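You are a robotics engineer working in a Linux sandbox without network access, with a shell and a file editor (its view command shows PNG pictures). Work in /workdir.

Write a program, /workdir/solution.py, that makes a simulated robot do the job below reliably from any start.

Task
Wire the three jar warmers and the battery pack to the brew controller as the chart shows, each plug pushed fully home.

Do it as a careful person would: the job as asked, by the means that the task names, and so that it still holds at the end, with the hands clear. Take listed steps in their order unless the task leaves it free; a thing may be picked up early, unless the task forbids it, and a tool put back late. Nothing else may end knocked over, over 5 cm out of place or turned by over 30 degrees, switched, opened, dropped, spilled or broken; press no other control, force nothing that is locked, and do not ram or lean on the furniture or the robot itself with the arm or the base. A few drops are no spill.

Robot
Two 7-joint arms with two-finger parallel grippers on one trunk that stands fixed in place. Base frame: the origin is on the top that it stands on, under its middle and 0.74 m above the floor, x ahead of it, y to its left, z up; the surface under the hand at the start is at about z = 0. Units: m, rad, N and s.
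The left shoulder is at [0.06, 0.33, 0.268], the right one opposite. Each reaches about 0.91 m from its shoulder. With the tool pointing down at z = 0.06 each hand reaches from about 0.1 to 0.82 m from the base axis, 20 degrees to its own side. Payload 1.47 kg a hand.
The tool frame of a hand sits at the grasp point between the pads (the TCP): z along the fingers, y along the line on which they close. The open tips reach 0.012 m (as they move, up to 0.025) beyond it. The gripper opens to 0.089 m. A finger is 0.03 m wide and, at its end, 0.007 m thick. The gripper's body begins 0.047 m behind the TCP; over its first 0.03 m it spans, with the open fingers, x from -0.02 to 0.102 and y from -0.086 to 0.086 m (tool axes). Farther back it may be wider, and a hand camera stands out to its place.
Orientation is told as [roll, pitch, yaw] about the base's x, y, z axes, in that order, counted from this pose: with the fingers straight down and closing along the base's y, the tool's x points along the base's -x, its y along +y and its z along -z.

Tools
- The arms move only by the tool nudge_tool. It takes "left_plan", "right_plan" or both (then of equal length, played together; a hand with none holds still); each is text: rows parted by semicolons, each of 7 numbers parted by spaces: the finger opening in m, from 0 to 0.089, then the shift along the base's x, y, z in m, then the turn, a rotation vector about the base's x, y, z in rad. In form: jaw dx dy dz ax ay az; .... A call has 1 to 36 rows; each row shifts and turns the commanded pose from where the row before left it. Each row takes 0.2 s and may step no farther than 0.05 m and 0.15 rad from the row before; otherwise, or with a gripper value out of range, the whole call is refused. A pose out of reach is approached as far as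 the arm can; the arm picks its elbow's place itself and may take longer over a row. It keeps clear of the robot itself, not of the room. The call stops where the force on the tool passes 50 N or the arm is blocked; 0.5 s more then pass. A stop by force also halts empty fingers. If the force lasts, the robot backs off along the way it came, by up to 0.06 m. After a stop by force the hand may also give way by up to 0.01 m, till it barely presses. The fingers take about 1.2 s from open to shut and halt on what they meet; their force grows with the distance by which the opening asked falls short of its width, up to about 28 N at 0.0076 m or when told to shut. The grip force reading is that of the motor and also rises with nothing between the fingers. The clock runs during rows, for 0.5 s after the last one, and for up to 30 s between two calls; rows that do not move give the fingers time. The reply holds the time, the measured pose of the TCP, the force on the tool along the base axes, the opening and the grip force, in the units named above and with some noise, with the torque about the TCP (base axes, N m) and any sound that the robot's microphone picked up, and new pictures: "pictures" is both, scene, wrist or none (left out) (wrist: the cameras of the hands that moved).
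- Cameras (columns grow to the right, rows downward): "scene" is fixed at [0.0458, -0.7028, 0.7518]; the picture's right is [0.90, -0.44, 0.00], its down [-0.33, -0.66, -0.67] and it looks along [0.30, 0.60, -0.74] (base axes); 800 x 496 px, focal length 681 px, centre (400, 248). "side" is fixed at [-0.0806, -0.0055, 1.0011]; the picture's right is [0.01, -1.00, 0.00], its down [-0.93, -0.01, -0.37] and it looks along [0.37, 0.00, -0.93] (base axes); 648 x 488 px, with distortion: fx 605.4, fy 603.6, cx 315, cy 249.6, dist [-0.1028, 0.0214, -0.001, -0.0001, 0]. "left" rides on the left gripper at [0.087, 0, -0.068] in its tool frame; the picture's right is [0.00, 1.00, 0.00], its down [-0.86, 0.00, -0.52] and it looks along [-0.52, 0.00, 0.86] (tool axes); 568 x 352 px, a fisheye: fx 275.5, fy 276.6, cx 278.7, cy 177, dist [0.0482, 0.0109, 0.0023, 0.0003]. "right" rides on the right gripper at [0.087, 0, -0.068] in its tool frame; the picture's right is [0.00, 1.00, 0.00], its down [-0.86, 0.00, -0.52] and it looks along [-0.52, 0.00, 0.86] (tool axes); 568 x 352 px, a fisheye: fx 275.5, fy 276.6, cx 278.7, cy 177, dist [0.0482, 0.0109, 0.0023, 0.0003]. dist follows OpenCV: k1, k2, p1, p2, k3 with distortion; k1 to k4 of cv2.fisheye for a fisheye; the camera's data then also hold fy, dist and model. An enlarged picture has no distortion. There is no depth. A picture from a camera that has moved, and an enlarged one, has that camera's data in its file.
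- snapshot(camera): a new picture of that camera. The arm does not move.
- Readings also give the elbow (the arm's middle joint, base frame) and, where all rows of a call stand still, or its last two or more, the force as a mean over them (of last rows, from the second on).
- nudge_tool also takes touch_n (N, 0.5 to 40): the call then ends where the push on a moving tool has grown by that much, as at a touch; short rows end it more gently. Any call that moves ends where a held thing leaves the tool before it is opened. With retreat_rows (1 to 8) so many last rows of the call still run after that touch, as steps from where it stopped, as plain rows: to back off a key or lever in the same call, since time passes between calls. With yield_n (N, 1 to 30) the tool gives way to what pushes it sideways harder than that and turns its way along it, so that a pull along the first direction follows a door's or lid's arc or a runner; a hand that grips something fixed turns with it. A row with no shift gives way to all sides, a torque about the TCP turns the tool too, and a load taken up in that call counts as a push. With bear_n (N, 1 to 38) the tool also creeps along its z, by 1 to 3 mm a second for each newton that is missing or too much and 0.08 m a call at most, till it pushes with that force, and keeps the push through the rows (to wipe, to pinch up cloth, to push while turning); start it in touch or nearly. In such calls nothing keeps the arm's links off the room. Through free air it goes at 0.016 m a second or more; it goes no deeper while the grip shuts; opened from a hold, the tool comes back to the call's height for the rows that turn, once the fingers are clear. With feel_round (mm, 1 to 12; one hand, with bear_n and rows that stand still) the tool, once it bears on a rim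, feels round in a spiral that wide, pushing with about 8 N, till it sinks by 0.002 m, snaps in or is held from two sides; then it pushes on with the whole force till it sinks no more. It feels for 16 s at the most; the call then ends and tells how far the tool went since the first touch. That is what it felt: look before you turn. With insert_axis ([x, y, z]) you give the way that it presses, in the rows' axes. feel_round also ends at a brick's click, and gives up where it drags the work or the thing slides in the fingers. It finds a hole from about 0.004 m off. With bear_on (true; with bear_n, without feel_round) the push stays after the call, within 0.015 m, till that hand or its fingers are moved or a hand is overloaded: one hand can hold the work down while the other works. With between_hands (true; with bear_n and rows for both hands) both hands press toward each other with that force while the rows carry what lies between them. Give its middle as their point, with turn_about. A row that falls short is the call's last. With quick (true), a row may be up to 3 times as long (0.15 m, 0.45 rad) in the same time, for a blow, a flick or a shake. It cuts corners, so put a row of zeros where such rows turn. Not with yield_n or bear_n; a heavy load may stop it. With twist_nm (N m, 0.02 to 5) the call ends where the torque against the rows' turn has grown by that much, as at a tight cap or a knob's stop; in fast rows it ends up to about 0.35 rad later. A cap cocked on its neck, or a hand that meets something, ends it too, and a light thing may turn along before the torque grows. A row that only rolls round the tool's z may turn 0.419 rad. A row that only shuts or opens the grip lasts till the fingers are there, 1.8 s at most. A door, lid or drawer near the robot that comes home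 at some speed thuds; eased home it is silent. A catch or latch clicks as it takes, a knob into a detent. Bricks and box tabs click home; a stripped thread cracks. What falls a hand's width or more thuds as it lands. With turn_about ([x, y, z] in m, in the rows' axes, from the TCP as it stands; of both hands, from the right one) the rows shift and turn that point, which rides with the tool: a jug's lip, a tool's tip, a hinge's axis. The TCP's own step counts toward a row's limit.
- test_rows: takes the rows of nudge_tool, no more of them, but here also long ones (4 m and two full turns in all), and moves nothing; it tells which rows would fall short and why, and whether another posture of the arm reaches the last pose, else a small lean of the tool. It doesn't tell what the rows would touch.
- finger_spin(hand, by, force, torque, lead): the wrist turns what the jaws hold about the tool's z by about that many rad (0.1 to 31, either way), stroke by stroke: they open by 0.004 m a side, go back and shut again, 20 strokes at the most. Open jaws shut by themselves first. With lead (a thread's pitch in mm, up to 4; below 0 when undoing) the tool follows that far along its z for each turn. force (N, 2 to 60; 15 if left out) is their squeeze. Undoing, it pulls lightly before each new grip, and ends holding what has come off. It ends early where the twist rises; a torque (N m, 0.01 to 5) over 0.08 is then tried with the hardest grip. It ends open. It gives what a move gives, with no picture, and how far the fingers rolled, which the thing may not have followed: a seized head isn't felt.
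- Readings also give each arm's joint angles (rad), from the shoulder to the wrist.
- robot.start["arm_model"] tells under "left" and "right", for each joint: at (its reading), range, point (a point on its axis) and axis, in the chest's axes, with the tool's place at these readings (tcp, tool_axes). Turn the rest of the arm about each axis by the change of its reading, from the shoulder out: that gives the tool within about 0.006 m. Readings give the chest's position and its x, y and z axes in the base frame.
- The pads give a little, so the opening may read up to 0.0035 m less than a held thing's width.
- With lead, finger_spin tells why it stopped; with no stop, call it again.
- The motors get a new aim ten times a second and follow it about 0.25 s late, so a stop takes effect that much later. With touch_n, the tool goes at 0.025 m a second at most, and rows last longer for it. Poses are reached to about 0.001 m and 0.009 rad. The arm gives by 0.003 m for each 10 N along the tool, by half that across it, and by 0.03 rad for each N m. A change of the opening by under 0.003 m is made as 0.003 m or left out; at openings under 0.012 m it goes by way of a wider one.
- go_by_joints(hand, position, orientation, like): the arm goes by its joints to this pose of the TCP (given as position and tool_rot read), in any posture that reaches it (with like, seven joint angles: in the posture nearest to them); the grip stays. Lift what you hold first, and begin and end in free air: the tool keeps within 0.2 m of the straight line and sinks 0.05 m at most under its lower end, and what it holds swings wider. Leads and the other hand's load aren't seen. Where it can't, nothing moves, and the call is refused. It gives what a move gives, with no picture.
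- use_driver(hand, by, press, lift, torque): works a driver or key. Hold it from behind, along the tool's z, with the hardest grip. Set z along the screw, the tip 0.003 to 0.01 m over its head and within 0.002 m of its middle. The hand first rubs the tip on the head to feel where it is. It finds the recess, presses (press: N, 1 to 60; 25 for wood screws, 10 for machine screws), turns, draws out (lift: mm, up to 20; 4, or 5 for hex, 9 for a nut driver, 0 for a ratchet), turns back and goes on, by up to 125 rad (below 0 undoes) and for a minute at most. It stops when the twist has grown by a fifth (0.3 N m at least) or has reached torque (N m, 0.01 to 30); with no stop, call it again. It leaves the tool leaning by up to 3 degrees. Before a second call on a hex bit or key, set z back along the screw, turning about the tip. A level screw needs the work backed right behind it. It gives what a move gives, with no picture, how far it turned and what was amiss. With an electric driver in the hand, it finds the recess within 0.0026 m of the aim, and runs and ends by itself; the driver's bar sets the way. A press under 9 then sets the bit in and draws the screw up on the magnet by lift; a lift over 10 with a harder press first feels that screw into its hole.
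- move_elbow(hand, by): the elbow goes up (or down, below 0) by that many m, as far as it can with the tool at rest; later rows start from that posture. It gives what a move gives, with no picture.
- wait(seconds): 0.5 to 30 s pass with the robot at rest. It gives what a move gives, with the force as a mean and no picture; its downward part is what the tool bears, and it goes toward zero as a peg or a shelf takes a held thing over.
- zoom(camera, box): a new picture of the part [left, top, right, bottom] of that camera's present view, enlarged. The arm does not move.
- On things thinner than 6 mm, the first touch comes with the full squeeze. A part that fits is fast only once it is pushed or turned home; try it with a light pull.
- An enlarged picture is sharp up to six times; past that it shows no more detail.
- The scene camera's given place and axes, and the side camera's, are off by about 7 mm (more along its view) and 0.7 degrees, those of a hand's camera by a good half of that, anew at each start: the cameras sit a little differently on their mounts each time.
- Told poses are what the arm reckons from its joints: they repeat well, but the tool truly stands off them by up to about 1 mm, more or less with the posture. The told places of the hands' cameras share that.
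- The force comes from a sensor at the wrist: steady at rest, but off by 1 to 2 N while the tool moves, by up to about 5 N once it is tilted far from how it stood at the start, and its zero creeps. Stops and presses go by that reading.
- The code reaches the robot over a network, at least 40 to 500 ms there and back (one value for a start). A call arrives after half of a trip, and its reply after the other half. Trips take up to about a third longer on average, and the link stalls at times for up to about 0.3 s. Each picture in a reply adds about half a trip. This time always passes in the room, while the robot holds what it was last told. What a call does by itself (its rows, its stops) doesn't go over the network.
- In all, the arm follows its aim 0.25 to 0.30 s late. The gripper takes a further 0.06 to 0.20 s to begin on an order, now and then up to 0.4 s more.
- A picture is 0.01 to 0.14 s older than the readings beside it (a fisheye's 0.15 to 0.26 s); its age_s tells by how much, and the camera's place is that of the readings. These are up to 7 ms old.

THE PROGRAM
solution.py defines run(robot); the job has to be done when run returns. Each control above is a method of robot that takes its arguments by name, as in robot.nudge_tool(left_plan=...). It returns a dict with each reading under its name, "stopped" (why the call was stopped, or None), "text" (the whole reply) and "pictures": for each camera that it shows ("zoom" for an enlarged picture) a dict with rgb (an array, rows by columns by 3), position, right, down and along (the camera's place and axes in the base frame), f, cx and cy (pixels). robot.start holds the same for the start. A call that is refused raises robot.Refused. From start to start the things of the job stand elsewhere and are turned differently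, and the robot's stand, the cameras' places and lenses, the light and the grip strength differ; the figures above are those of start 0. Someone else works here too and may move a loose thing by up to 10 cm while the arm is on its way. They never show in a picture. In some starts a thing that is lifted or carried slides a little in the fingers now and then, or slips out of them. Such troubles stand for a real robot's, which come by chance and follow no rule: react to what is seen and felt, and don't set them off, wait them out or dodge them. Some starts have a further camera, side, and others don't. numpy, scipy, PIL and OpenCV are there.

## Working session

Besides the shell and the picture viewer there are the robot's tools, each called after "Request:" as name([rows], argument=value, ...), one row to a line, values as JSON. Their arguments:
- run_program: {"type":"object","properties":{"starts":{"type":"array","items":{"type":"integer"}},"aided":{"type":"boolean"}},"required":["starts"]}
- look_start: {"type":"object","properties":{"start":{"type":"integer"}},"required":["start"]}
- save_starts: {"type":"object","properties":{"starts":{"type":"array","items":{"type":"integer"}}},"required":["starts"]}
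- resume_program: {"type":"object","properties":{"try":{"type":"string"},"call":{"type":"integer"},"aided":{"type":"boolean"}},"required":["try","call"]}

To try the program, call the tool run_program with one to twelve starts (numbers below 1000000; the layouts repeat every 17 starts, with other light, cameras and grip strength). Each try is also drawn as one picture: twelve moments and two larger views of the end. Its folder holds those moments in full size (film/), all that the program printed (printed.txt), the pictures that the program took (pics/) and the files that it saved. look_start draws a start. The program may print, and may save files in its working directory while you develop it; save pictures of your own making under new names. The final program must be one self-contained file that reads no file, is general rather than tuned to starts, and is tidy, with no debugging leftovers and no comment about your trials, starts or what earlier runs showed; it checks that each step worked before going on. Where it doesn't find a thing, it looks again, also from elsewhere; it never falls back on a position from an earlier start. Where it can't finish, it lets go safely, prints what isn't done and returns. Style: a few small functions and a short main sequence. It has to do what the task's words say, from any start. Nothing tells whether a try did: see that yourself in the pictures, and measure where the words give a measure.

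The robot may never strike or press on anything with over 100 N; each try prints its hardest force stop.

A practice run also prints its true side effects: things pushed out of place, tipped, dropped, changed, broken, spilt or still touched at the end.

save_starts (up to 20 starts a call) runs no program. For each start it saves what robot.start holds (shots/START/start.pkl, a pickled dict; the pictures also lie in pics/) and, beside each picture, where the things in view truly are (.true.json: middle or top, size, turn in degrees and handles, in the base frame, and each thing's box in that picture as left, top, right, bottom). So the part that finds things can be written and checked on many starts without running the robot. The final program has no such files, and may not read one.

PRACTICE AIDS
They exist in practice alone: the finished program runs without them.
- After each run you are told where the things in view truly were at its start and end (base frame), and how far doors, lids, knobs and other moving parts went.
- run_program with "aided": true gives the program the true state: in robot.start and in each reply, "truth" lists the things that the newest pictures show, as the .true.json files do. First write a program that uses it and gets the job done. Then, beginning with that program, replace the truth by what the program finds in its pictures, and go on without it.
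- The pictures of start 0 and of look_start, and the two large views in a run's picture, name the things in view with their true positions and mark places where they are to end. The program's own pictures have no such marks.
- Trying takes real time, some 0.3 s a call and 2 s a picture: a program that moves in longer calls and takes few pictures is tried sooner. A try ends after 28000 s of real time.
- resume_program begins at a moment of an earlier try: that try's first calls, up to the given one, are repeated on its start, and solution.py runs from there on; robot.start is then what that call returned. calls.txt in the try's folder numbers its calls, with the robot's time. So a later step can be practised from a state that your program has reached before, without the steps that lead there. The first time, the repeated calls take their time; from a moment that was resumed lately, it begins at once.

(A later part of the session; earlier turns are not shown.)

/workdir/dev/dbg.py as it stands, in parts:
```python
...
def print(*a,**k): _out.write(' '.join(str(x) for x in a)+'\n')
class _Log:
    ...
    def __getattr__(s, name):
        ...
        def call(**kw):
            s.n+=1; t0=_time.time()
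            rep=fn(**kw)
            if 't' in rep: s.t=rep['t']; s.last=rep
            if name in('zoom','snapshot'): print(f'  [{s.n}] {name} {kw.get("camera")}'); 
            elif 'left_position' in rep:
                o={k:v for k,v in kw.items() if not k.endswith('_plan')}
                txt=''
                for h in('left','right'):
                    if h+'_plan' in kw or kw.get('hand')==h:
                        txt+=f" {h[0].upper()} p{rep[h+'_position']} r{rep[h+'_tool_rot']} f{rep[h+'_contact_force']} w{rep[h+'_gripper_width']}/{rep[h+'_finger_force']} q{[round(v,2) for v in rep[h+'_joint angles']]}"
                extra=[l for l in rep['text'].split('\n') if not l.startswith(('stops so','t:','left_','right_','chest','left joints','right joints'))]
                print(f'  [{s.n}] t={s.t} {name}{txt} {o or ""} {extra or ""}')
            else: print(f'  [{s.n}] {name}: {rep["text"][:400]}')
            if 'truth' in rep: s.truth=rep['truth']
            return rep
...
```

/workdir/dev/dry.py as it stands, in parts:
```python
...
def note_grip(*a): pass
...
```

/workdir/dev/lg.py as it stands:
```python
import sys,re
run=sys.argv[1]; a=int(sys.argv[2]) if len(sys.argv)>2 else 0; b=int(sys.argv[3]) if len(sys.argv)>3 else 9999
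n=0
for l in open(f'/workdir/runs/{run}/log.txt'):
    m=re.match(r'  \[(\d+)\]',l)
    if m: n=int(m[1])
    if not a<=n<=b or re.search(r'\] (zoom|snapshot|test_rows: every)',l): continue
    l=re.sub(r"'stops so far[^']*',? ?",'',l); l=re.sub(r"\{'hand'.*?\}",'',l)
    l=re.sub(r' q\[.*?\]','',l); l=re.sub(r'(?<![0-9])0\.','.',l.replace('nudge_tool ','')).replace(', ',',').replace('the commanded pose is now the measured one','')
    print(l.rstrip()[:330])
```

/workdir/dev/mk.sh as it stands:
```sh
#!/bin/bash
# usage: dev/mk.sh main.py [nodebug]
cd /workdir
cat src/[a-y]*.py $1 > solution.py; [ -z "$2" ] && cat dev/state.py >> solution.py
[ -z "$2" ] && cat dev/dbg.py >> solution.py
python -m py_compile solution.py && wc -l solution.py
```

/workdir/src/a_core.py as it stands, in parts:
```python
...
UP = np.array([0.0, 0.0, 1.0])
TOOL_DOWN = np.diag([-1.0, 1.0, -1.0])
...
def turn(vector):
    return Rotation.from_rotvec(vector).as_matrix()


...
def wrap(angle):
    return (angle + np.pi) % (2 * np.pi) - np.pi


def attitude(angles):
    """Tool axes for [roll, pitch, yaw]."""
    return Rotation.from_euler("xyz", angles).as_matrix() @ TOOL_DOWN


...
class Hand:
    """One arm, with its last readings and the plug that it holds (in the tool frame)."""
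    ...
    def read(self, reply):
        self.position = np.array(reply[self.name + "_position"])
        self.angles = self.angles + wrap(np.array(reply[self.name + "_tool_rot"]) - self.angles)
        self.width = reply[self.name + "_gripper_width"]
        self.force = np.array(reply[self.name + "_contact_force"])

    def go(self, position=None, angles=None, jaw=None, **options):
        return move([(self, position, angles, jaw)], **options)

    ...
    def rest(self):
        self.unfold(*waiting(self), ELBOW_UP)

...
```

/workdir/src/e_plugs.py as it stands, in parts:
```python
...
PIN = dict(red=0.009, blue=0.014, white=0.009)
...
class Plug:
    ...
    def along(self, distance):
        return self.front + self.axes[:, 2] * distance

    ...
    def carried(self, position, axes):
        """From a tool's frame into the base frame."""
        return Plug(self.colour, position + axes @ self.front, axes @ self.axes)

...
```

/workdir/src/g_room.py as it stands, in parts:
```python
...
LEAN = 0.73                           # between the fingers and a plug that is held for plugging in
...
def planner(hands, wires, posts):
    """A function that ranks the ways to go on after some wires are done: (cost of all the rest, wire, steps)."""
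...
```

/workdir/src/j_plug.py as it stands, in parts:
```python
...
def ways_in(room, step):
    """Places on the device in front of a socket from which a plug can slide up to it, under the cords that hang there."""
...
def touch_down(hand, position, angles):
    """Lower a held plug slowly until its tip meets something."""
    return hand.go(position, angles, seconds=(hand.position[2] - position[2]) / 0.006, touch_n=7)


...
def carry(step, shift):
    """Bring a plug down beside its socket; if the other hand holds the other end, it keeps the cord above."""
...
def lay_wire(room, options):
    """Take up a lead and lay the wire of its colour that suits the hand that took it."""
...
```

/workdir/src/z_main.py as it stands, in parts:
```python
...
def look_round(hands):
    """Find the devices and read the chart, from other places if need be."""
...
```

View /workdir/dev/v/m.jpg

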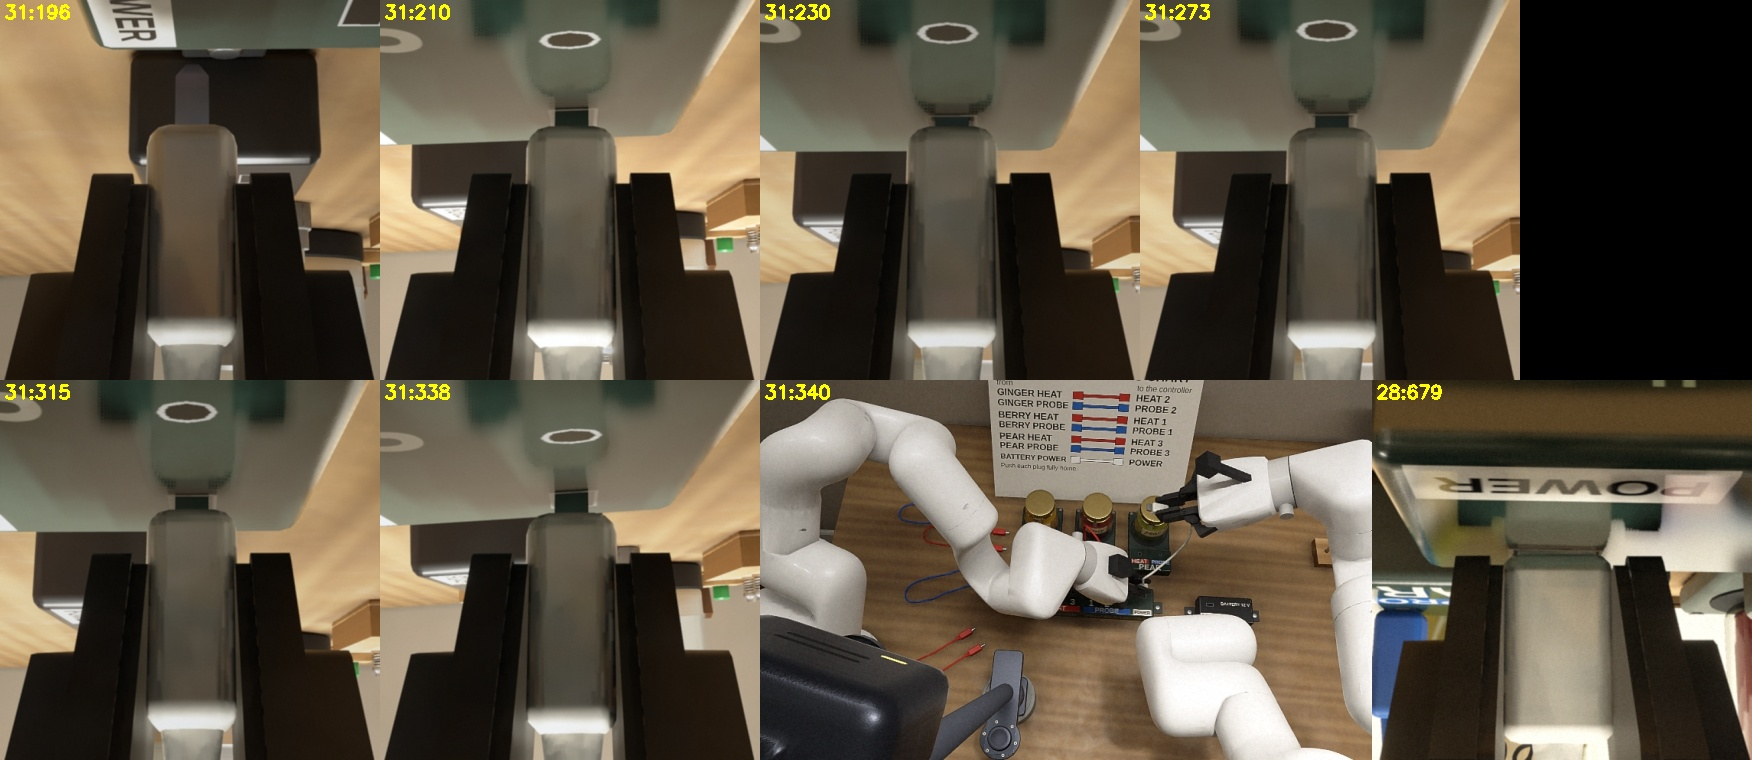

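```bash
cd /workdir; cp -r src old/src_ctx7
python - <<'E'
s=open('dev/dbg.py').read()
s=s.replace("""f{rep[h+'_contact_force']} w""","""f{rep[h+'_contact_force']} m{rep[h+'_wrist_torque']} w""")
open('dev/dbg.py','w').write(s)
s=open('src/a_core.py').read()
s=s.replace("""        self.force = np.array(reply[self.name + "_contact_force"])
""","""        self.load = np.array([reply[self.name + "_contact_force"], reply[self.name + "_wrist_torque"]])
""")
open('src/a_core.py','w').write(s)
E
grep -n "\.force" src/*.py; tail -5 runs/026_start31/calls.txt | cut -c1-300
cat > dev/e15.py <<'E'
exec(open('/workdir/src/z_main.py').read())
def swivel(hand, spin, shift, **options):
    axes = attitude(hand.angles)
    arm = axes @ hand.held.along(PIN[hand.held.colour] / 2)
    angles = Rotation.from_matrix(turn(spin) @ axes @ TOOL_DOWN).as_euler("xyz")
    return hand.go(hand.position + shift + arm - turn(spin) @ arm, hand.angles + wrap(angles - hand.angles), **options)
def moment(hand, zero):
    force, torque = hand.load - zero
    return force, torque - np.cross(attitude(hand.angles) @ hand.held.along(PIN[hand.held.colour] / 2), force)
def tip(hand): return hand.held.carried(hand.position, attitude(hand.angles)).along(PIN[hand.held.colour])
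def push2(hand, zero, gain, socket, snapped):
    for k in range(16):
        load, m = moment(hand, zero)
        print('  push', (tip(hand)-socket)*1000, hand.angles, load, m, snapped)
        missing = (22 if snapped else 30) - load[2]
        if missing < 0: break
        shift = load * [0.00027, 0.00027, 0] - UP * min(0.0008 + missing * 0.0002, 0.0025)
        reply = swivel(hand, np.clip(m * gain, -0.03, 0.03), shift, seconds=0.4)
        snapped |= "snap" in reply["text"]
def press_home(room, step):
    hand, pin = step.hand, PIN[step.hand.held.colour]
    way = ways_in(room, step)[0]
    carry(step, way)
    socket = step.socket.copy()
    for err, gain in ((0,0.1),(0.1,0),(0.1,0.1),(-0.1,0),(-0.1,0.1),(0.15,0.15),(-0.15,0.15)):
        angles = np.array([0, -LEAN + err, step.yaw])
        at = lambda p: (p - attitude(angles) @ hand.held.along(pin), angles)
        hand.go(*at(socket + way + UP*0.012), seconds=2)
        print('TRIAL', err, gain); note_grip(hand, 'hover', step.socket)
        zero = hand.load
        touch_down(hand, *at(socket + way - UP*0.009))
        rim = tip(hand)[2]; print('  level', (tip(hand)-socket)*1000, *moment(hand, zero))
        hand.go(hand.position - UP*0.003, seconds=1); print('  level', (tip(hand)-socket)*1000, *moment(hand, zero))
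        hand.go(hand.position + UP*0.006)
        hand.go(*at(np.append(socket[:2], rim+0.003)), seconds=1.6)
        reply = touch_down(hand, *at(np.append(socket[:2], rim-pin-0.002)))
        print('  touched', (tip(hand)-socket)*1000, *moment(hand, zero))
        if tip(hand)[2] > rim - 0.0025:
            reply = hand.go(seconds=1, bear_n=12, feel_round=6, insert_axis=[0, 0, -1])
            print('  felt', (tip(hand)-socket)*1000, hand.angles, *moment(hand, zero), bool(reply["stopped"]))
            if 'snap' not in reply['text']: swivel(hand, Rotation.from_matrix(attitude(angles) @ attitude(hand.angles).T).as_rotvec(), np.zeros(3), seconds=1)
        push2(hand, zero, gain, socket, "snap" in reply["text"])
        socket[:2] = tip(hand)[:2]
        note_grip(hand, 'end', step.socket)
        hand.go(hand.position + UP * 0.03, seconds=2)
    raise SystemExit
def run(robot):
    left, right = Hand(robot, "left"), Hand(robot, "right")
    left.other, right.other = right, left
    room, wires = look_round([left, right])
    ranking = planner(room.hands, wires, list(room.posts))
    for hand in room.hands: hand.rest()
    colour = 'white' if room.devices[0].origin[0] > 0.25 else 'blue'
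    try: lay_wire(room, [o for o in ranking(frozenset(w for w in wires if (w.colour!='white') == (colour=='white'))) if o[1].colour==colour])
    except SystemExit: pass
E
dev/mk.sh dev/e15.py
```

```text
src/j_plug.py:9:        load = hand.force - zero
src/j_plug.py:17:        print('  pushed', hand.position - HOME[0], hand.force - zero, snapped)
src/j_plug.py:20:    print('  eased', hand.position - HOME[0], hand.force - zero, (hand.position[2] - deepest) * 1000)
src/j_plug.py:50:        zero = hand.force
src/j_plug.py:53:        print('  level', hand.position - HOME[0], hand.force - zero)
src/j_plug.py:57:        print('  touched', hand.position - HOME[0], hand.force - zero)
src/j_plug.py:60:            print('  felt', hand.position - HOME[0], hand.force - zero, bool(reply["stopped"]))
345 814.9 s nudge_tool
346 817.3 s nudge_tool
347 820.3 s nudge_tool
348 824.4 s nudge_tool
349 825.4 s go_by_joints
1319 solution.py
```

Request:
run_program(starts=[28,20], aided=true)

```text
start 28: the program crashed; ended at 401 s after 169 calls; force stops 0; side effects: white lead6 a is still touched; white lead6 b is still touched; picture: runs/027_start28/film.png
truly, at the start (base frame, m): red lead middle [0.305, 0.248, 0.014]; red plug middle [0.261, 0.16, 0.007], turned -119.0 degrees; red plug middle [0.291, 0.153, 0.007], turned 84.0 degrees; red lead middle [0.447, -0.401, 0.003]; red plug middle [0.431, -0.302, 0.007], turned 179.0 degrees; red plug middle [0.47, -0.305, 0.007], turned 176.0 degrees; red lead middle [0.439, 0.216, 0.003]; red plug middle [0.418, 0.119, 0.007], turned -180.0 degrees; red plug middle [0.458, 0.119, 0.007], turned 180.0 degrees; blue lead middle [0.522, -0.439, 0.003]; blue plug middle [0.519, -0.337, 0.007], turned 172.0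 degrees; blue plug middle [0.554, -0.343, 0.007], turned 173.0 degrees; blue lead middle [0.367, 0.216, 0.003]; blue plug middle [0.347, 0.117, 0.007], turned 180.0 degrees; blue plug middle [0.387, 0.117, 0.007], turned -180.0 degrees; blue lead middle [0.509, 0.216, 0.003]
truly, at the end (base frame, m): red lead middle [0.305, 0.248, 0.014]; red plug middle [0.261, 0.16, 0.007], turned -119.0 degrees; red plug middle [0.291, 0.153, 0.007], turned 84.0 degrees; red lead middle [0.447, -0.401, 0.003]; red plug middle [0.431, -0.302, 0.007], turned 179.0 degrees; red plug middle [0.47, -0.305, 0.007], turned 176.0 degrees; red lead middle [0.439, 0.216, 0.003]; red plug middle [0.418, 0.119, 0.007], turned -180.0 degrees; red plug middle [0.458, 0.119, 0.007], turned 180.0 degrees; blue lead middle [0.522, -0.439, 0.003]; blue lead middle [0.367, 0.216, 0.003]; blue plug middle [0.347, 0.117, 0.007], turned 180.0 degrees; blue plug middle [0.387, 0.117, 0.007], turned -180.0 degrees; blue lead middle [0.509, 0.216, 0.003]; blue plug middle [0.489, 0.117, 0.007], turned -180.0 degrees; blue plug middle [0.529, 0.117, 0.007], turned 180.0 degrees
Traceback (most recent call last):
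  File "solution.py", line 1147, in connect
    seated.append(press_home(room, step))
                  ~~~~~~~~~~^^^^^^^^^^^^
  File "solution.py", line 1243, in press_home
    hand.go(hand.position + UP * 0.03, seconds=2)
    ~~~~~~~^^^^^^^^^^^^^^^^^^^^^^^^^^^^^^^^^^^^^^
  File "solution.py", line 117, in go
    return move([(self, position, angles, jaw)], **options)
  File "solution.py", line 214, in move
    raise Trouble(f"the {hand.name} hand fell short of its goal ({reply['stopped']})")
<run_path>.Trouble: the left hand fell short of its goal (None)

During handling of the above exception, another exception occurred:

Traceback (most recent call last):
  File "solution.py", line 1317, in run
    try: return _run(_Log(robot))
                ~~~~^^^^^^^^^^^^^
  File "solution.py", line 1252, in run
    try: lay_wire(room, [o for o in ranking(frozenset(w for w in wires if (w.colour!='white') == (colour=='white'))) if o[1].colour==colour])
         ~~~~~~~~^^^^^^^^^^^^^^^^^^^^^^^^^^^^^^^^^^^^^^^^^^^^^^^^^^^^^^^^^^^^^^^^^^^^^^^^^^^^^^^^^^^^^^^^^^^^^^^^^^^^^^^^^^^^^^^^^^^^^^^^^^^^
  File "solution.py", line 1187, in lay_wire
    connect(room, steps)
    ~~~~~~~^^^^^^^^^^^^^
  File "solution.py", line 1158, in connect
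    raise Trouble("the lead has to be taken up anew")
<run_path>.Trouble: the lead has to be taken up anew

start 20: the program crashed; ended at 390 s after 168 calls; force stops 0; side effects: blue lead5 a is still touched; blue lead5 b is still touched; picture: runs/027_start20/film.png
truly, at the start (base frame, m): red lead middle [0.08, 0.17, 0.003]; red plug middle [0.098, 0.072, 0.007], turned -158.0 degrees; red plug middle [0.135, 0.087, 0.007], turned -158.0 degrees; red lead middle [0.351, -0.366, 0.003]; red plug middle [0.331, -0.269, 0.007], turned -180.0 degrees; red plug middle [0.371, -0.269, 0.007], turned -180.0 degrees; red lead middle [0.34, 0.276, 0.003]; red plug middle [0.318, 0.179, 0.007], turned 179.0 degrees; red plug middle [0.358, 0.179, 0.007], turned 179.0 degrees; blue lead middle [0.49, -0.386, 0.003]; blue plug middle [0.423, -0.309, 0.007], turned -151.0 degrees; blue plug middle [0.458, -0.289, 0.007], turned -151.0 degrees; blue lead middle [0.25, 0.298, 0.003]; blue plug middle [0.242, 0.197, 0.007], turned -173.0 degrees; blue plug middle [0.282, 0.202, 0.007], turned -173.0 degrees; blue lead middle [0.409, 0.266, 0.003]
truly, at the end (base frame, m): red lead middle [0.08, 0.17, 0.003]; red plug middle [0.098, 0.072, 0.007], turned -158.0 degrees; red plug middle [0.135, 0.087, 0.007], turned -158.0 degrees; red lead middle [0.351, -0.366, 0.003]; red plug middle [0.331, -0.269, 0.007], turned -180.0 degrees; red plug middle [0.371, -0.269, 0.007], turned -180.0 degrees; red lead middle [0.34, 0.276, 0.003]; red plug middle [0.318, 0.179, 0.007], turned 179.0 degrees; red plug middle [0.358, 0.179, 0.007], turned 179.0 degrees; blue lead middle [0.49, -0.386, 0.003]; blue plug middle [0.423, -0.309, 0.007], turned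 -151.0 degrees; blue plug middle [0.458, -0.289, 0.007], turned -151.0 degrees; blue lead middle [0.25, 0.298, 0.003]; blue plug middle [0.242, 0.197, 0.007], turned -173.0 degrees; blue plug middle [0.282, 0.202, 0.007], turned -173.0 degrees; blue lead middle [0.36, -0.186, 0.201]
Traceback (most recent call last):
  File "solution.py", line 1147, in connect
    seated.append(press_home(room, step))
                  ~~~~~~~~~~^^^^^^^^^^^^
  File "solution.py", line 1243, in press_home
    hand.go(hand.position + UP * 0.03, seconds=2)
    ~~~~~~~^^^^^^^^^^^^^^^^^^^^^^^^^^^^^^^^^^^^^^
  File "solution.py", line 117, in go
    return move([(self, position, angles, jaw)], **options)
  File "solution.py", line 214, in move
    raise Trouble(f"the {hand.name} hand fell short of its goal ({reply['stopped']})")
<run_path>.Trouble: the left hand fell short of its goal (None)

During handling of the above exception, another exception occurred:

Traceback (most recent call last):
  File "solution.py", line 1317, in run
    try: return _run(_Log(robot))
                ~~~~^^^^^^^^^^^^^
  File "solution.py", line 1252, in run
    try: lay_wire(room, [o for o in ranking(frozenset(w for w in wires if (w.colour!='white') == (colour=='white'))) if o[1].colour==colour])
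         ~~~~~~~~^^^^^^^^^^^^^^^^^^^^^^^^^^^^^^^^^^^^^^^^^^^^^^^^^^^^^^^^^^^^^^^^^^^^^^^^^^^^^^^^^^^^^^^^^^^^^^^^^^^^^^^^^^^^^^^^^^^^^^^^^^^^
  File "solution.py", line 1187, in lay_wire
    connect(room, steps)
    ~~~~~~~^^^^^^^^^^^^^
  File "solution.py", line 1158, in connect
    raise Trouble("the lead has to be taken up anew")
<run_path>.Trouble: the lead has to be taken up anew
```

```bash
cd /workdir; for s in 28 20; do grep -v "^  \[" runs/027_start$s/log.txt | sed -n '/TRIAL/,/Traceback/p' | sed -E 's/ +/ /g; s/([0-9]\.[0-9]{2})[0-9]+/\1/g; s/ 0\./ ./g' | cut -c1-150 | head -48; done; python dev/lg.py 027_start28 125 140 | grep "^  \[" | cut -c1-250
```

```text
TRIAL 0 .1
GRIP hover left white call 102 width .01 truth None ('front-socket', [-27.3, .4, 21.3])
 level [-27.12 -0.77 -2.25] [-0.2 -0.1 .8] [0.01 .02 .02]
 level [-27.01 -0.92 -2.28 ] [0.1 .3 5.7] [0.06 .01 .02 ]
 touched [-0.01 -0.14 -2.84] [-0.5 -0.4 .5] [0.02 .07 .03]
 felt [ .12 -0.12 -7.08] [-0.06 -0.86 .06] [-0.2 -0.2 .9] [-0.01 .07 -0.02] True
 push [-0.32 -0.17 -6.95] [-0.00 -0.73 .01] [ .8 -0.3 1.1] [0.06 .02 .01 ] False
 push [-0.24 -0.14 -6.92] [ .00 -0.73 .00] [-0.4 2.1 6.4] [ .00 .04 -0.01 ] False
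 push [-0.20 -0.05 -6.87 ] [ .01 -0.73 -0.00] [-1.1 4.4 10. ] [-0.01 .00 -0.05] False
 push [-0.30 -0.19 -6.87] [ .00 -0.73 -0.00] [-0.9 1.8 12. ] [ .01 -0.04 .04] False
 push [-0.23 -0.22 -7.05] [-0.00 -0.74 .00] [-1.6 4.5 17.5] [-0.03 .04 -0.04] False
 push [-0.29 -0.28 -7.41] [-0.00 -0.73 .00] [-1.4 4.8 20.5] [-0.01 .03 .06] False
 push [ -0.23 -0.10 -10.72] [-0.01 -0.73 .01] [-0.5 1.6 16.6] [-0.03 -0.17 -0.03] True
 push [ -0.24 -0.12 -10.96] [-0.01 -0.75 .02] [-0.3 .5 19.8] [ .08 -0.03 .02] True
 push [ -0.24 -0.12 -10.99] [-0.00 -0.76 .01] [ .1 .2 21.4] [ .11 -0.03 .02] True
 push [ -0.02 -0.18 -11.25] [ .00 -0.76 .00] [-0.3 1.8 23.6] [ .03 -0.08 -0.01] True
GRIP end left white call 119 width .01 truth None ('front-socket', [-0.3, -0.2, -2.3])
TROUBLE the left hand fell short of its goal (None) 120
TRIAL 0 .1
GRIP hover left white call 126 width .01 truth None ('front-socket', [-27.0, .4, 21.1])
 level [-26.44 -0.44 -1.99] [-0.3 -0.3 .6] [ .05 -0.10 .02]
 level [-26.83 .31 -2.02] [-0.8 2. 5.8] [ .07 -0.10 .02]
 touched [-0.22 -0.78 -2.35 ] [-0.2 -0.3 .8] [ .03 -0.05 .02 ]
 felt [-0.26 -0.09 -6.31] [-0.04 -0.80 .03] [ .4 -0.6 .4] [ .02 -0.03 .00 ] True
 push [-0.41 -0.00 -6.45] [-0.00 -0.73 .01 ] [1.1 .3 .7] [-0.04 -0.05 .00 ] False
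 push [-0.43 -0.01 -6.42] [-0.00 -0.73 .01] [-0.2 3.2 6.2] [-0.05 -0.04 -0.01] False
 push [-0.42 -0.03 -6.38] [-0.01 -0.74 .01] [-1.2 1.8 7.9] [ .03 -0.14 .06] False
 push [-0.06 .08 -6.36] [-0.00 -0.76 .01] [-2.2 4.2 13.8] [ .04 -0.08 .05] False
 push [-0.07 .09 -6.49] [-0.00 -0.77 .01] [-2. 4.3 16.8] [ .05 -0.11 .01 ] False
 push [ -0.46 .17 -10.53] [-0.00 -0.78 .01] [ .6 -1.7 11. ] [ .08 -0.12 .00] True
 push [ -0.25 .15 -10.72] [ .00 -0.80 .00] [-1.3 2.4 16.8] [ .12 -0.15 .03] True
 push [ -0.16 .28 -10.76] [ .01 -0.81 .01] [-0.7 5.3 19.7] [-0.16 -0.02 .01] True
 push [ -0.15 .07 -10.88] [ .00 -0.82 .01] [ .7 1.6 21.7] [0.12 .16 .04] True
 push [ -0.27 .14 -10.91] [ .00 -0.81 .01] [-0.7 2.4 22.7] [-0.04 -0.20 -0.01] True
GRIP end left white call 143 width .01 truth None ('front-socket', [-1.0, .1, -1.9])
TROUBLE the left hand fell short of its goal (None) 144
TRIAL 0 .1
GRIP hover left white call 150 width .01 truth None ('front-socket', [-27.2, -0.1, 21.7])
 level [-27.00 -0.47 -1.57] [0.1 .2 .2] [-0.01 .01 -0.01]
 level [-27.07 -0.37 -1.63] [-0.6 1.8 6.1] [ .05 -0.00 .02]
 touched [-0.51 -0.91 -1.94] [-0.4 .2 .9] [-0.01 -0.03 -0.01]
 felt [-0.21 .05 -6.16] [-0.03 -0.82 .05] [-0.3 -0.3 .8] [ .04 -0.04 .02 ] True
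 push [-0.46 -0.00 -6.06] [ . -0.73 .00] [ .4 -0.6 .2] [ .00 -0.06 .09] False
 push [-0.41 -0.00 -6.08 ] [ .00 -0.74 .01] [-0.2 1.8 6.3] [ .05 -0.00 .05] False
 push [-0.23 .10 -6.05] [ .01 -0.74 .00] [-0.5 4. 9.9] [ .03 -0.00 .00 ] False
 push [-0.11 -0.00 -6.01] [ .00 -0.74 .00] [-1.1 4. 12.9] [0.01 .00 .02] False
 push [-0.14 .00 -6.46] [ .00 -0.74 .01] [-1. 4. 16.6] [ .01 -0.02 .00] False
 push [-0.50 .09 -6.44] [ .00 -0.75 .01] [-0.8 3.9 19.7] [-0.02 -0.01 -0.04] False
TRIAL 0 .1
GRIP hover left blue call 81 width .01 truth None ('front-socket', [-26.9, -0.1, 28.7])
 level [-26.96 -0.14 14.71] [-0.1 . -0.1] [-0. -0.03 . ]
 level [-26.96 -0.14 14.71] [-0.1 . . ] [ . -0.03 -0.01 ]
 touched [-0.21 -0.65 -0.47] [-0.1 -0.1 -0.3] [ .02 -0.05 .02]
 push [-0.21 -0.65 -0.47] [ . -0.73 . ] [-0.1 -0.1 -0.3] [ .02 -0.05 .02] False
 push [-0.04 .04 -2.66] [ .00 -0.73 -0.00] [-0.1 .1 -0.1] [ .03 -0.07 .01] False
 push [-0.03 .01 -2.71] [ .00 -0.74 -0.00] [-1.1 2.6 5.9] [ .01 -0.06 .03 ] False
 push [ .01 .14 -2.70] [ .01 -0.75 .00] [-2.9 4.5 10.7] [ .04 -0.01 .03] False
 push [ .28 .89 -8.21] [ .01 -0.75 .00] [0.6 1.5 5. ] [0.04 .01 .03] False
 push [ .28 .99 -9.21] [ .01 -0.75 .00] [0.2 1.6 7. ] [ .03 -0.01 .01] False
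 push [ .32 1.03 -9.66] [ .02 -0.75 -0. ] [-0.5 2.9 10.2] [0.01 .02 .01] False
 push [ .38 .98 -10.03] [ .02 -0.75 .00] [-1.4 2.2 12.9] [0.04 .00 .04] False
 push [ .37 1.33 -10.88] [ .01 -0.75 .00] [-0.5 2.4 16.6] [0.02 .05 .04] False
 push [ .49 1.23 -11.56] [ .02 -0.75 .00] [-1.6 3.1 20.5] [0.00 .06 .05] False
 push [ .53 1.14 -15.20] [ .02 -0.74 .01] [ .8 -0.1 17. ] [0.00 .09 .06] True
 push [ .46 1.14 -15.34] [ .02 -0.73 .02] [-0.3 2.1 20.5] [-0.02 .03 .03] True
 push [ .42 1.12 -15.38] [ .02 -0.73 .02] [ .5 1. 21.8] [-0.02 .07 .02] True
 push [ .17 .97 -15.84] [ .01 -0.72 .03] [-0.8 1.1 21.8] [-0.02 .03 .02] True
 push [ .17 1.01 -15.84] [ .01 -0.72 .03] [-0.4 2. 23.8] [-0.06 .09 .03] True
GRIP end left blue call 101 width .01 truth None ('front-socket', [0.3, .9, -1.8])
TROUBLE the left hand fell short of its goal (None) 102
TRIAL 0 .1
GRIP hover left blue call 108 width .01 truth None ('front-socket', [-27.0, -0.2, 27.0])
 level [-26.97 -0.26 12.96] [ . .1 -0.2] [-0.01 -0.01 -0.01]
 level [-26.97 -0.26 12.96] [ . . -0.1] [-0.01 -0.00 . ]
 touched [-0.17 -0.76 -1.63] [-0.8 1.3 3.1] [-0.02 .01 -0.00 ]
 push [-0.17 -0.76 -1.63] [-0.00 -0.73 .00] [-0.8 1.3 3.1] [-0.02 .01 -0.00 ] False
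 push [-0.18 -0.79 -1.70] [-0.00 -0.73 .00] [-1.3 1.8 7.9] [-0.00 .01 .00] False
 push [-0.11 -0.86 -1.64] [-0.01 -0.73 .00] [-2.1 3.8 12.2] [-0.00 .00 -0.04] False
 push [-0.20 -0.91 -1.72] [-0.01 -0.72 .00] [-2.3 4. 17.2] [-0.02 .03 .02] False
 push [-0.16 -0.83 -1.65] [-0.01 -0.73 .01] [-0.6 2. 19.1] [-0.04 .02 .03] False
 push [-0.16 -0.67 -1.74] [-0.02 -0.73 .01] [-2.8 3.7 23.6] [-0.04 -0.01 -0.06 ] False
 push [-0.15 -0.86 -1.80 ] [-0.04 -0.73 .02] [-2.4 3.9 28.5] [-0.01 .02 .04] False
 push [ .08 -0.92 -1.72] [-0.05 -0.73 .03] [-1.6 2.8 29.7] [-0.01 -0.02 -0.03] False
 push [ .03 -0.97 -1.80] [-0.05 -0.73 .03] [-0.5 1.4 30.6] [-0.01 -0.00 .02] False
GRIP end left blue call 122 width .01 truth None ('front-socket', [-0.1, -0.4, 12.2])
TROUBLE the left hand fell short of its goal (None) 123
TRIAL 0 .1
GRIP hover left blue call 129 width .01 truth None ('front-socket', [-27.5, .3, 27.2])
 level [-27.46 .32 13.24] [0.3 .1 .2] [-0.01 .06 -0.01]
 level [-27.46 .32 13.24] [0.3 .1 .2] [-0.00 .06 -0.00]
 touched [ .53 -0.08 -1.45] [-0.6 1.7 5. ] [0.02 .07 .00]
 push [ .53 -0.08 -1.45] [ .00 -0.73 -0.00] [-0.6 1.7 5. ] [0.02 .07 .00] False
 push [ .56 -0.14 -1.38] [ . -0.72 -0.00] [0. 1.1 8.3] [-0.00 .01 -0.02] False
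 push [ .61 -0.26 -1.37 ] [ .00 -0.72 -0.00] [-2. 4. 14.4] [ .00 .00 -0.06] False
 push [ .58 -0.30 -1.47] [-0.00 -0.73 -0.00] [-2.3 3.7 17.3] [ .00 .00 -0.00] False
 push [ .52 -0.32 -1.45] [-0.00 -0.73 -0.00] [-2.7 3.5 20.5] [ .01 -0.02 -0.01] False
  [125] t=316.9 L p[.2791,-.2012,.0861] r[-.005,-.731,.005] f[.0,.2,.6] m[.01,.06,.05] w.0167/27.9
  [127] t=321.1 L p[.2796,-.2023,.072] r[.005,-.732,.0] f[-.3,-.1,1.2] m[.05,-.04,.07] w.0167/28.0 {'touch_n': 7} ["stopped in row 16 (left hand): the force on the tool changed by as much as was asked; the commanded pose now lies on the row's line,as
  [128] t=322.8 L p[.279,-.2017,.0719] r[.009,-.737,.0] f[-.8,2.2,6.4] m[.16,-.09,.1] w.0167/27.9
  [129] t=323.7 L p[.279,-.2015,.075] r[.005,-.731,.0] f[.2,.2,.4] m[.01,.04,.04] w.0167/27.8
  [130] t=326.0 L p[.3069,-.2017,.0748] r[.005,-.731,.0] f[-.5,.2,.6] m[-.01,.0,.05] w.0167/28.0
  [131] t=328.1 L p[.3057,-.2023,.0716] r[-.006,-.735,.007] f[-.2,-.1,1.4] m[.03,.0,.07] w.0167/28.0 {'touch_n': 7} ["stopped in row 8 (left hand): the force on the tool changed by as much as was asked; the commanded pose now lies on the row's line,a
  [132] t=337.7 L p[.3028,-.2005,.0666] r[-.047,-.804,.038] f[.4,-.4,1.0] m[.01,.0,.05] w.0167/27.4 {'bear_n': 12,'feel_round': 6,'insert_axis': [0,0,-1]} ['the left tool went since the first touch: [-.0028,.002,-.0051]','stopped in row 5 (left hand)
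  [133] t=339.4 L p[.3055,-.2016,.0675] r[-.005,-.735,.01] f[1.1,.5,1.3] m[-.02,-.04,.06] w.0167/27.9
  [134] t=340.5 L p[.3054,-.2017,.0675] r[-.003,-.737,.011] f[-.2,3.4,6.8] m[.07,-.06,.08] w.0167/28.2
  [135] t=341.6 L p[.305,-.2013,.0674] r[-.014,-.747,.012] f[-1.2,2.0,8.5] m[.11,-.15,.14] w.0167/28.1
  [136] t=342.7 L p[.3047,-.2015,.0672] r[-.007,-.763,.014] f[-2.2,4.4,14.4] m[.21,-.14,.16] w.0167/27.9
  [137] t=343.8 L p[.3042,-.2016,.0669] r[-.005,-.775,.016] f[-2.0,4.5,17.4] m[.22,-.23,.13] w.0167/27.8
  [138] t=344.8 L p[.3034,-.2014,.0627] r[-.009,-.785,.018] f[.6,-1.5,11.6] m[.03,-.25,.03] w.0167/28.1  ['heard: snap']
  [139] t=345.9 L p[.3028,-.2018,.0622] r[.004,-.805,.009] f[-1.3,2.6,17.4] m[.23,-.31,.12] w.0167/27.7
  [140] t=347.0 L p[.3025,-.2022,.062] r[.016,-.815,.012] f[-.7,5.5,20.3] m[.05,-.26,.15] w.0167/28.0
```

```bash
cd /workdir; python - <<'E'
s=open('dev/e15.py').read()
s=s.replace("((0,0.1),(0.1,0),(0.1,0.1),(-0.1,0),(-0.1,0.1),(0.15,0.15),(-0.15,0.15))","((0,0),(0.12,0),(0.12,-1),(0.12,0.1),(-0.12,0),(-0.12,-1),(-0.12,0.1),(0,0))")
s=s.replace("hand.go(hand.position + UP * 0.03, seconds=2)","hand.go(hand.position + UP * 0.04, seconds=2, touch_n=40); hand.go(hand.position + UP * 0.005, seconds=1, touch_n=40)")
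s=s.replace("np.clip(m * gain, -0.03, 0.03), shift","np.clip(m * gain, -0.03, 0.03) if gain >= 0 else attitude(hand.angles)[:, 1] * (0 if load[2] < 10 or snapped else 0.04 * (-1) ** k), shift")
s=s.replace("print('  push', (tip(hand)-socket)*1000, hand.angles, load, m, snapped)","print('  push %.1f p%.2f f%.0f m%.2f,%.2f%s'%((tip(hand)-socket)[2]*1000, hand.angles[1], load[2], m[0], m[1], 's'*snapped))")
s=s.replace("if o[1].colour==colour]","if o[1].colour==colour and o[1].name!='blue lead 3']")
s=s.replace("        hand.go(hand.position - UP*0.003, seconds=1); print('  level', (tip(hand)-socket)*1000, *moment(hand, zero))\n        hand.go(hand.position + UP*0.006)","        hand.go(hand.position + UP*0.003)")
open('dev/e15.py','w').write(s)
E
dev/mk.sh dev/e15.py
```

```text
1318 solution.py
```

Request:
run_program(starts=[28,20], aided=true)

```text
start 28: the program ran to its end; ended at 866 s after 433 calls; force stops 0; side effects: white lead6 a is still touched; white lead6 b is still touched; picture: runs/028_start28/film.png
truly, at the start (base frame, m): red lead middle [0.305, 0.248, 0.014]; red plug middle [0.261, 0.16, 0.007], turned -119.0 degrees; red plug middle [0.291, 0.153, 0.007], turned 84.0 degrees; red lead middle [0.447, -0.401, 0.003]; red plug middle [0.431, -0.302, 0.007], turned 179.0 degrees; red plug middle [0.47, -0.305, 0.007], turned 176.0 degrees; red lead middle [0.439, 0.216, 0.003]; red plug middle [0.418, 0.119, 0.007], turned -180.0 degrees; red plug middle [0.458, 0.119, 0.007], turned 180.0 degrees; blue lead middle [0.522, -0.439, 0.003]; blue plug middle [0.519, -0.337, 0.007], turned 172.0 degrees; blue plug middle [0.554, -0.343, 0.007], turned 173.0 degrees; blue lead middle [0.367, 0.216, 0.003]; blue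 plug middle [0.347, 0.117, 0.007], turned 180.0 degrees; blue plug middle [0.387, 0.117, 0.007], turned -180.0 degrees; blue lead middle [0.509, 0.216, 0.003]
truly, at the end (base frame, m): red lead middle [0.305, 0.248, 0.014]; red plug middle [0.261, 0.16, 0.007], turned -119.0 degrees; red plug middle [0.291, 0.153, 0.007], turned 84.0 degrees; red lead middle [0.447, -0.401, 0.003]; red plug middle [0.431, -0.302, 0.007], turned 179.0 degrees; red plug middle [0.47, -0.305, 0.007], turned 176.0 degrees; red lead middle [0.439, 0.216, 0.003]; red plug middle [0.418, 0.119, 0.007], turned -180.0 degrees; red plug middle [0.458, 0.119, 0.007], turned 180.0 degrees; blue lead middle [0.522, -0.439, 0.003]; blue lead middle [0.367, 0.216, 0.003]; blue plug middle [0.347, 0.117, 0.007], turned 180.0 degrees; blue plug middle [0.387, 0.117, 0.007], turned -180.0 degrees; blue lead middle [0.509, 0.216, 0.003]; blue plug middle [0.489, 0.117, 0.007], turned -180.0 degrees; blue plug middle [0.529, 0.117, 0.007], turned 180.0 degrees

start 20: the program ran to its end; ended at 513 s after 235 calls; force stops 3, the hardest at 65 N; side effects: blue lead5 a is still touched; blue lead5 b is still touched; picture: runs/028_start20/film.png
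truly, at the start (base frame, m): red lead middle [0.08, 0.17, 0.003]; red plug middle [0.098, 0.072, 0.007], turned -158.0 degrees; red plug middle [0.135, 0.087, 0.007], turned -158.0 degrees; red lead middle [0.351, -0.366, 0.003]; red plug middle [0.331, -0.269, 0.007], turned -180.0 degrees; red plug middle [0.371, -0.269, 0.007], turned -180.0 degrees; red lead middle [0.34, 0.276, 0.003]; red plug middle [0.318, 0.179, 0.007], turned 179.0 degrees; red plug middle [0.358, 0.179, 0.007], turned 179.0 degrees; blue lead middle [0.49, -0.386, 0.003]; blue plug middle [0.423, -0.309, 0.007], turned -151.0 degrees; blue plug middle [0.458, -0.289, 0.007], turned -151.0 degrees; blue lead middle [0.25, 0.298, 0.003]; blue plug middle [0.242, 0.197, 0.007], turned -173.0 degrees; blue plug middle [0.282, 0.202, 0.007], turned -173.0 degrees; blue lead middle [0.409, 0.266, 0.003]
truly, at the end (base frame, m): red lead middle [0.08, 0.17, 0.003]; red plug middle [0.098, 0.072, 0.007], turned -158.0 degrees; red plug middle [0.135, 0.087, 0.007], turned -158.0 degrees; red lead middle [0.351, -0.366, 0.003]; red plug middle [0.331, -0.269, 0.007], turned -180.0 degrees; red plug middle [0.371, -0.269, 0.007], turned -180.0 degrees; red lead middle [0.34, 0.276, 0.003]; red plug middle [0.318, 0.179, 0.007], turned 179.0 degrees; red plug middle [0.358, 0.179, 0.007], turned 179.0 degrees; blue lead middle [0.49, -0.386, 0.003]; blue plug middle [0.423, -0.309, 0.007], turned -151.0 degrees; blue plug middle [0.458, -0.289, 0.007], turned -151.0 degrees; blue lead middle [0.25, 0.298, 0.003]; blue plug middle [0.242, 0.197, 0.007], turned -173.0 degrees; blue plug middle [0.282, 0.202, 0.007], turned -173.0 degrees; blue lead middle [0.375, -0.065, 0.208]
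```

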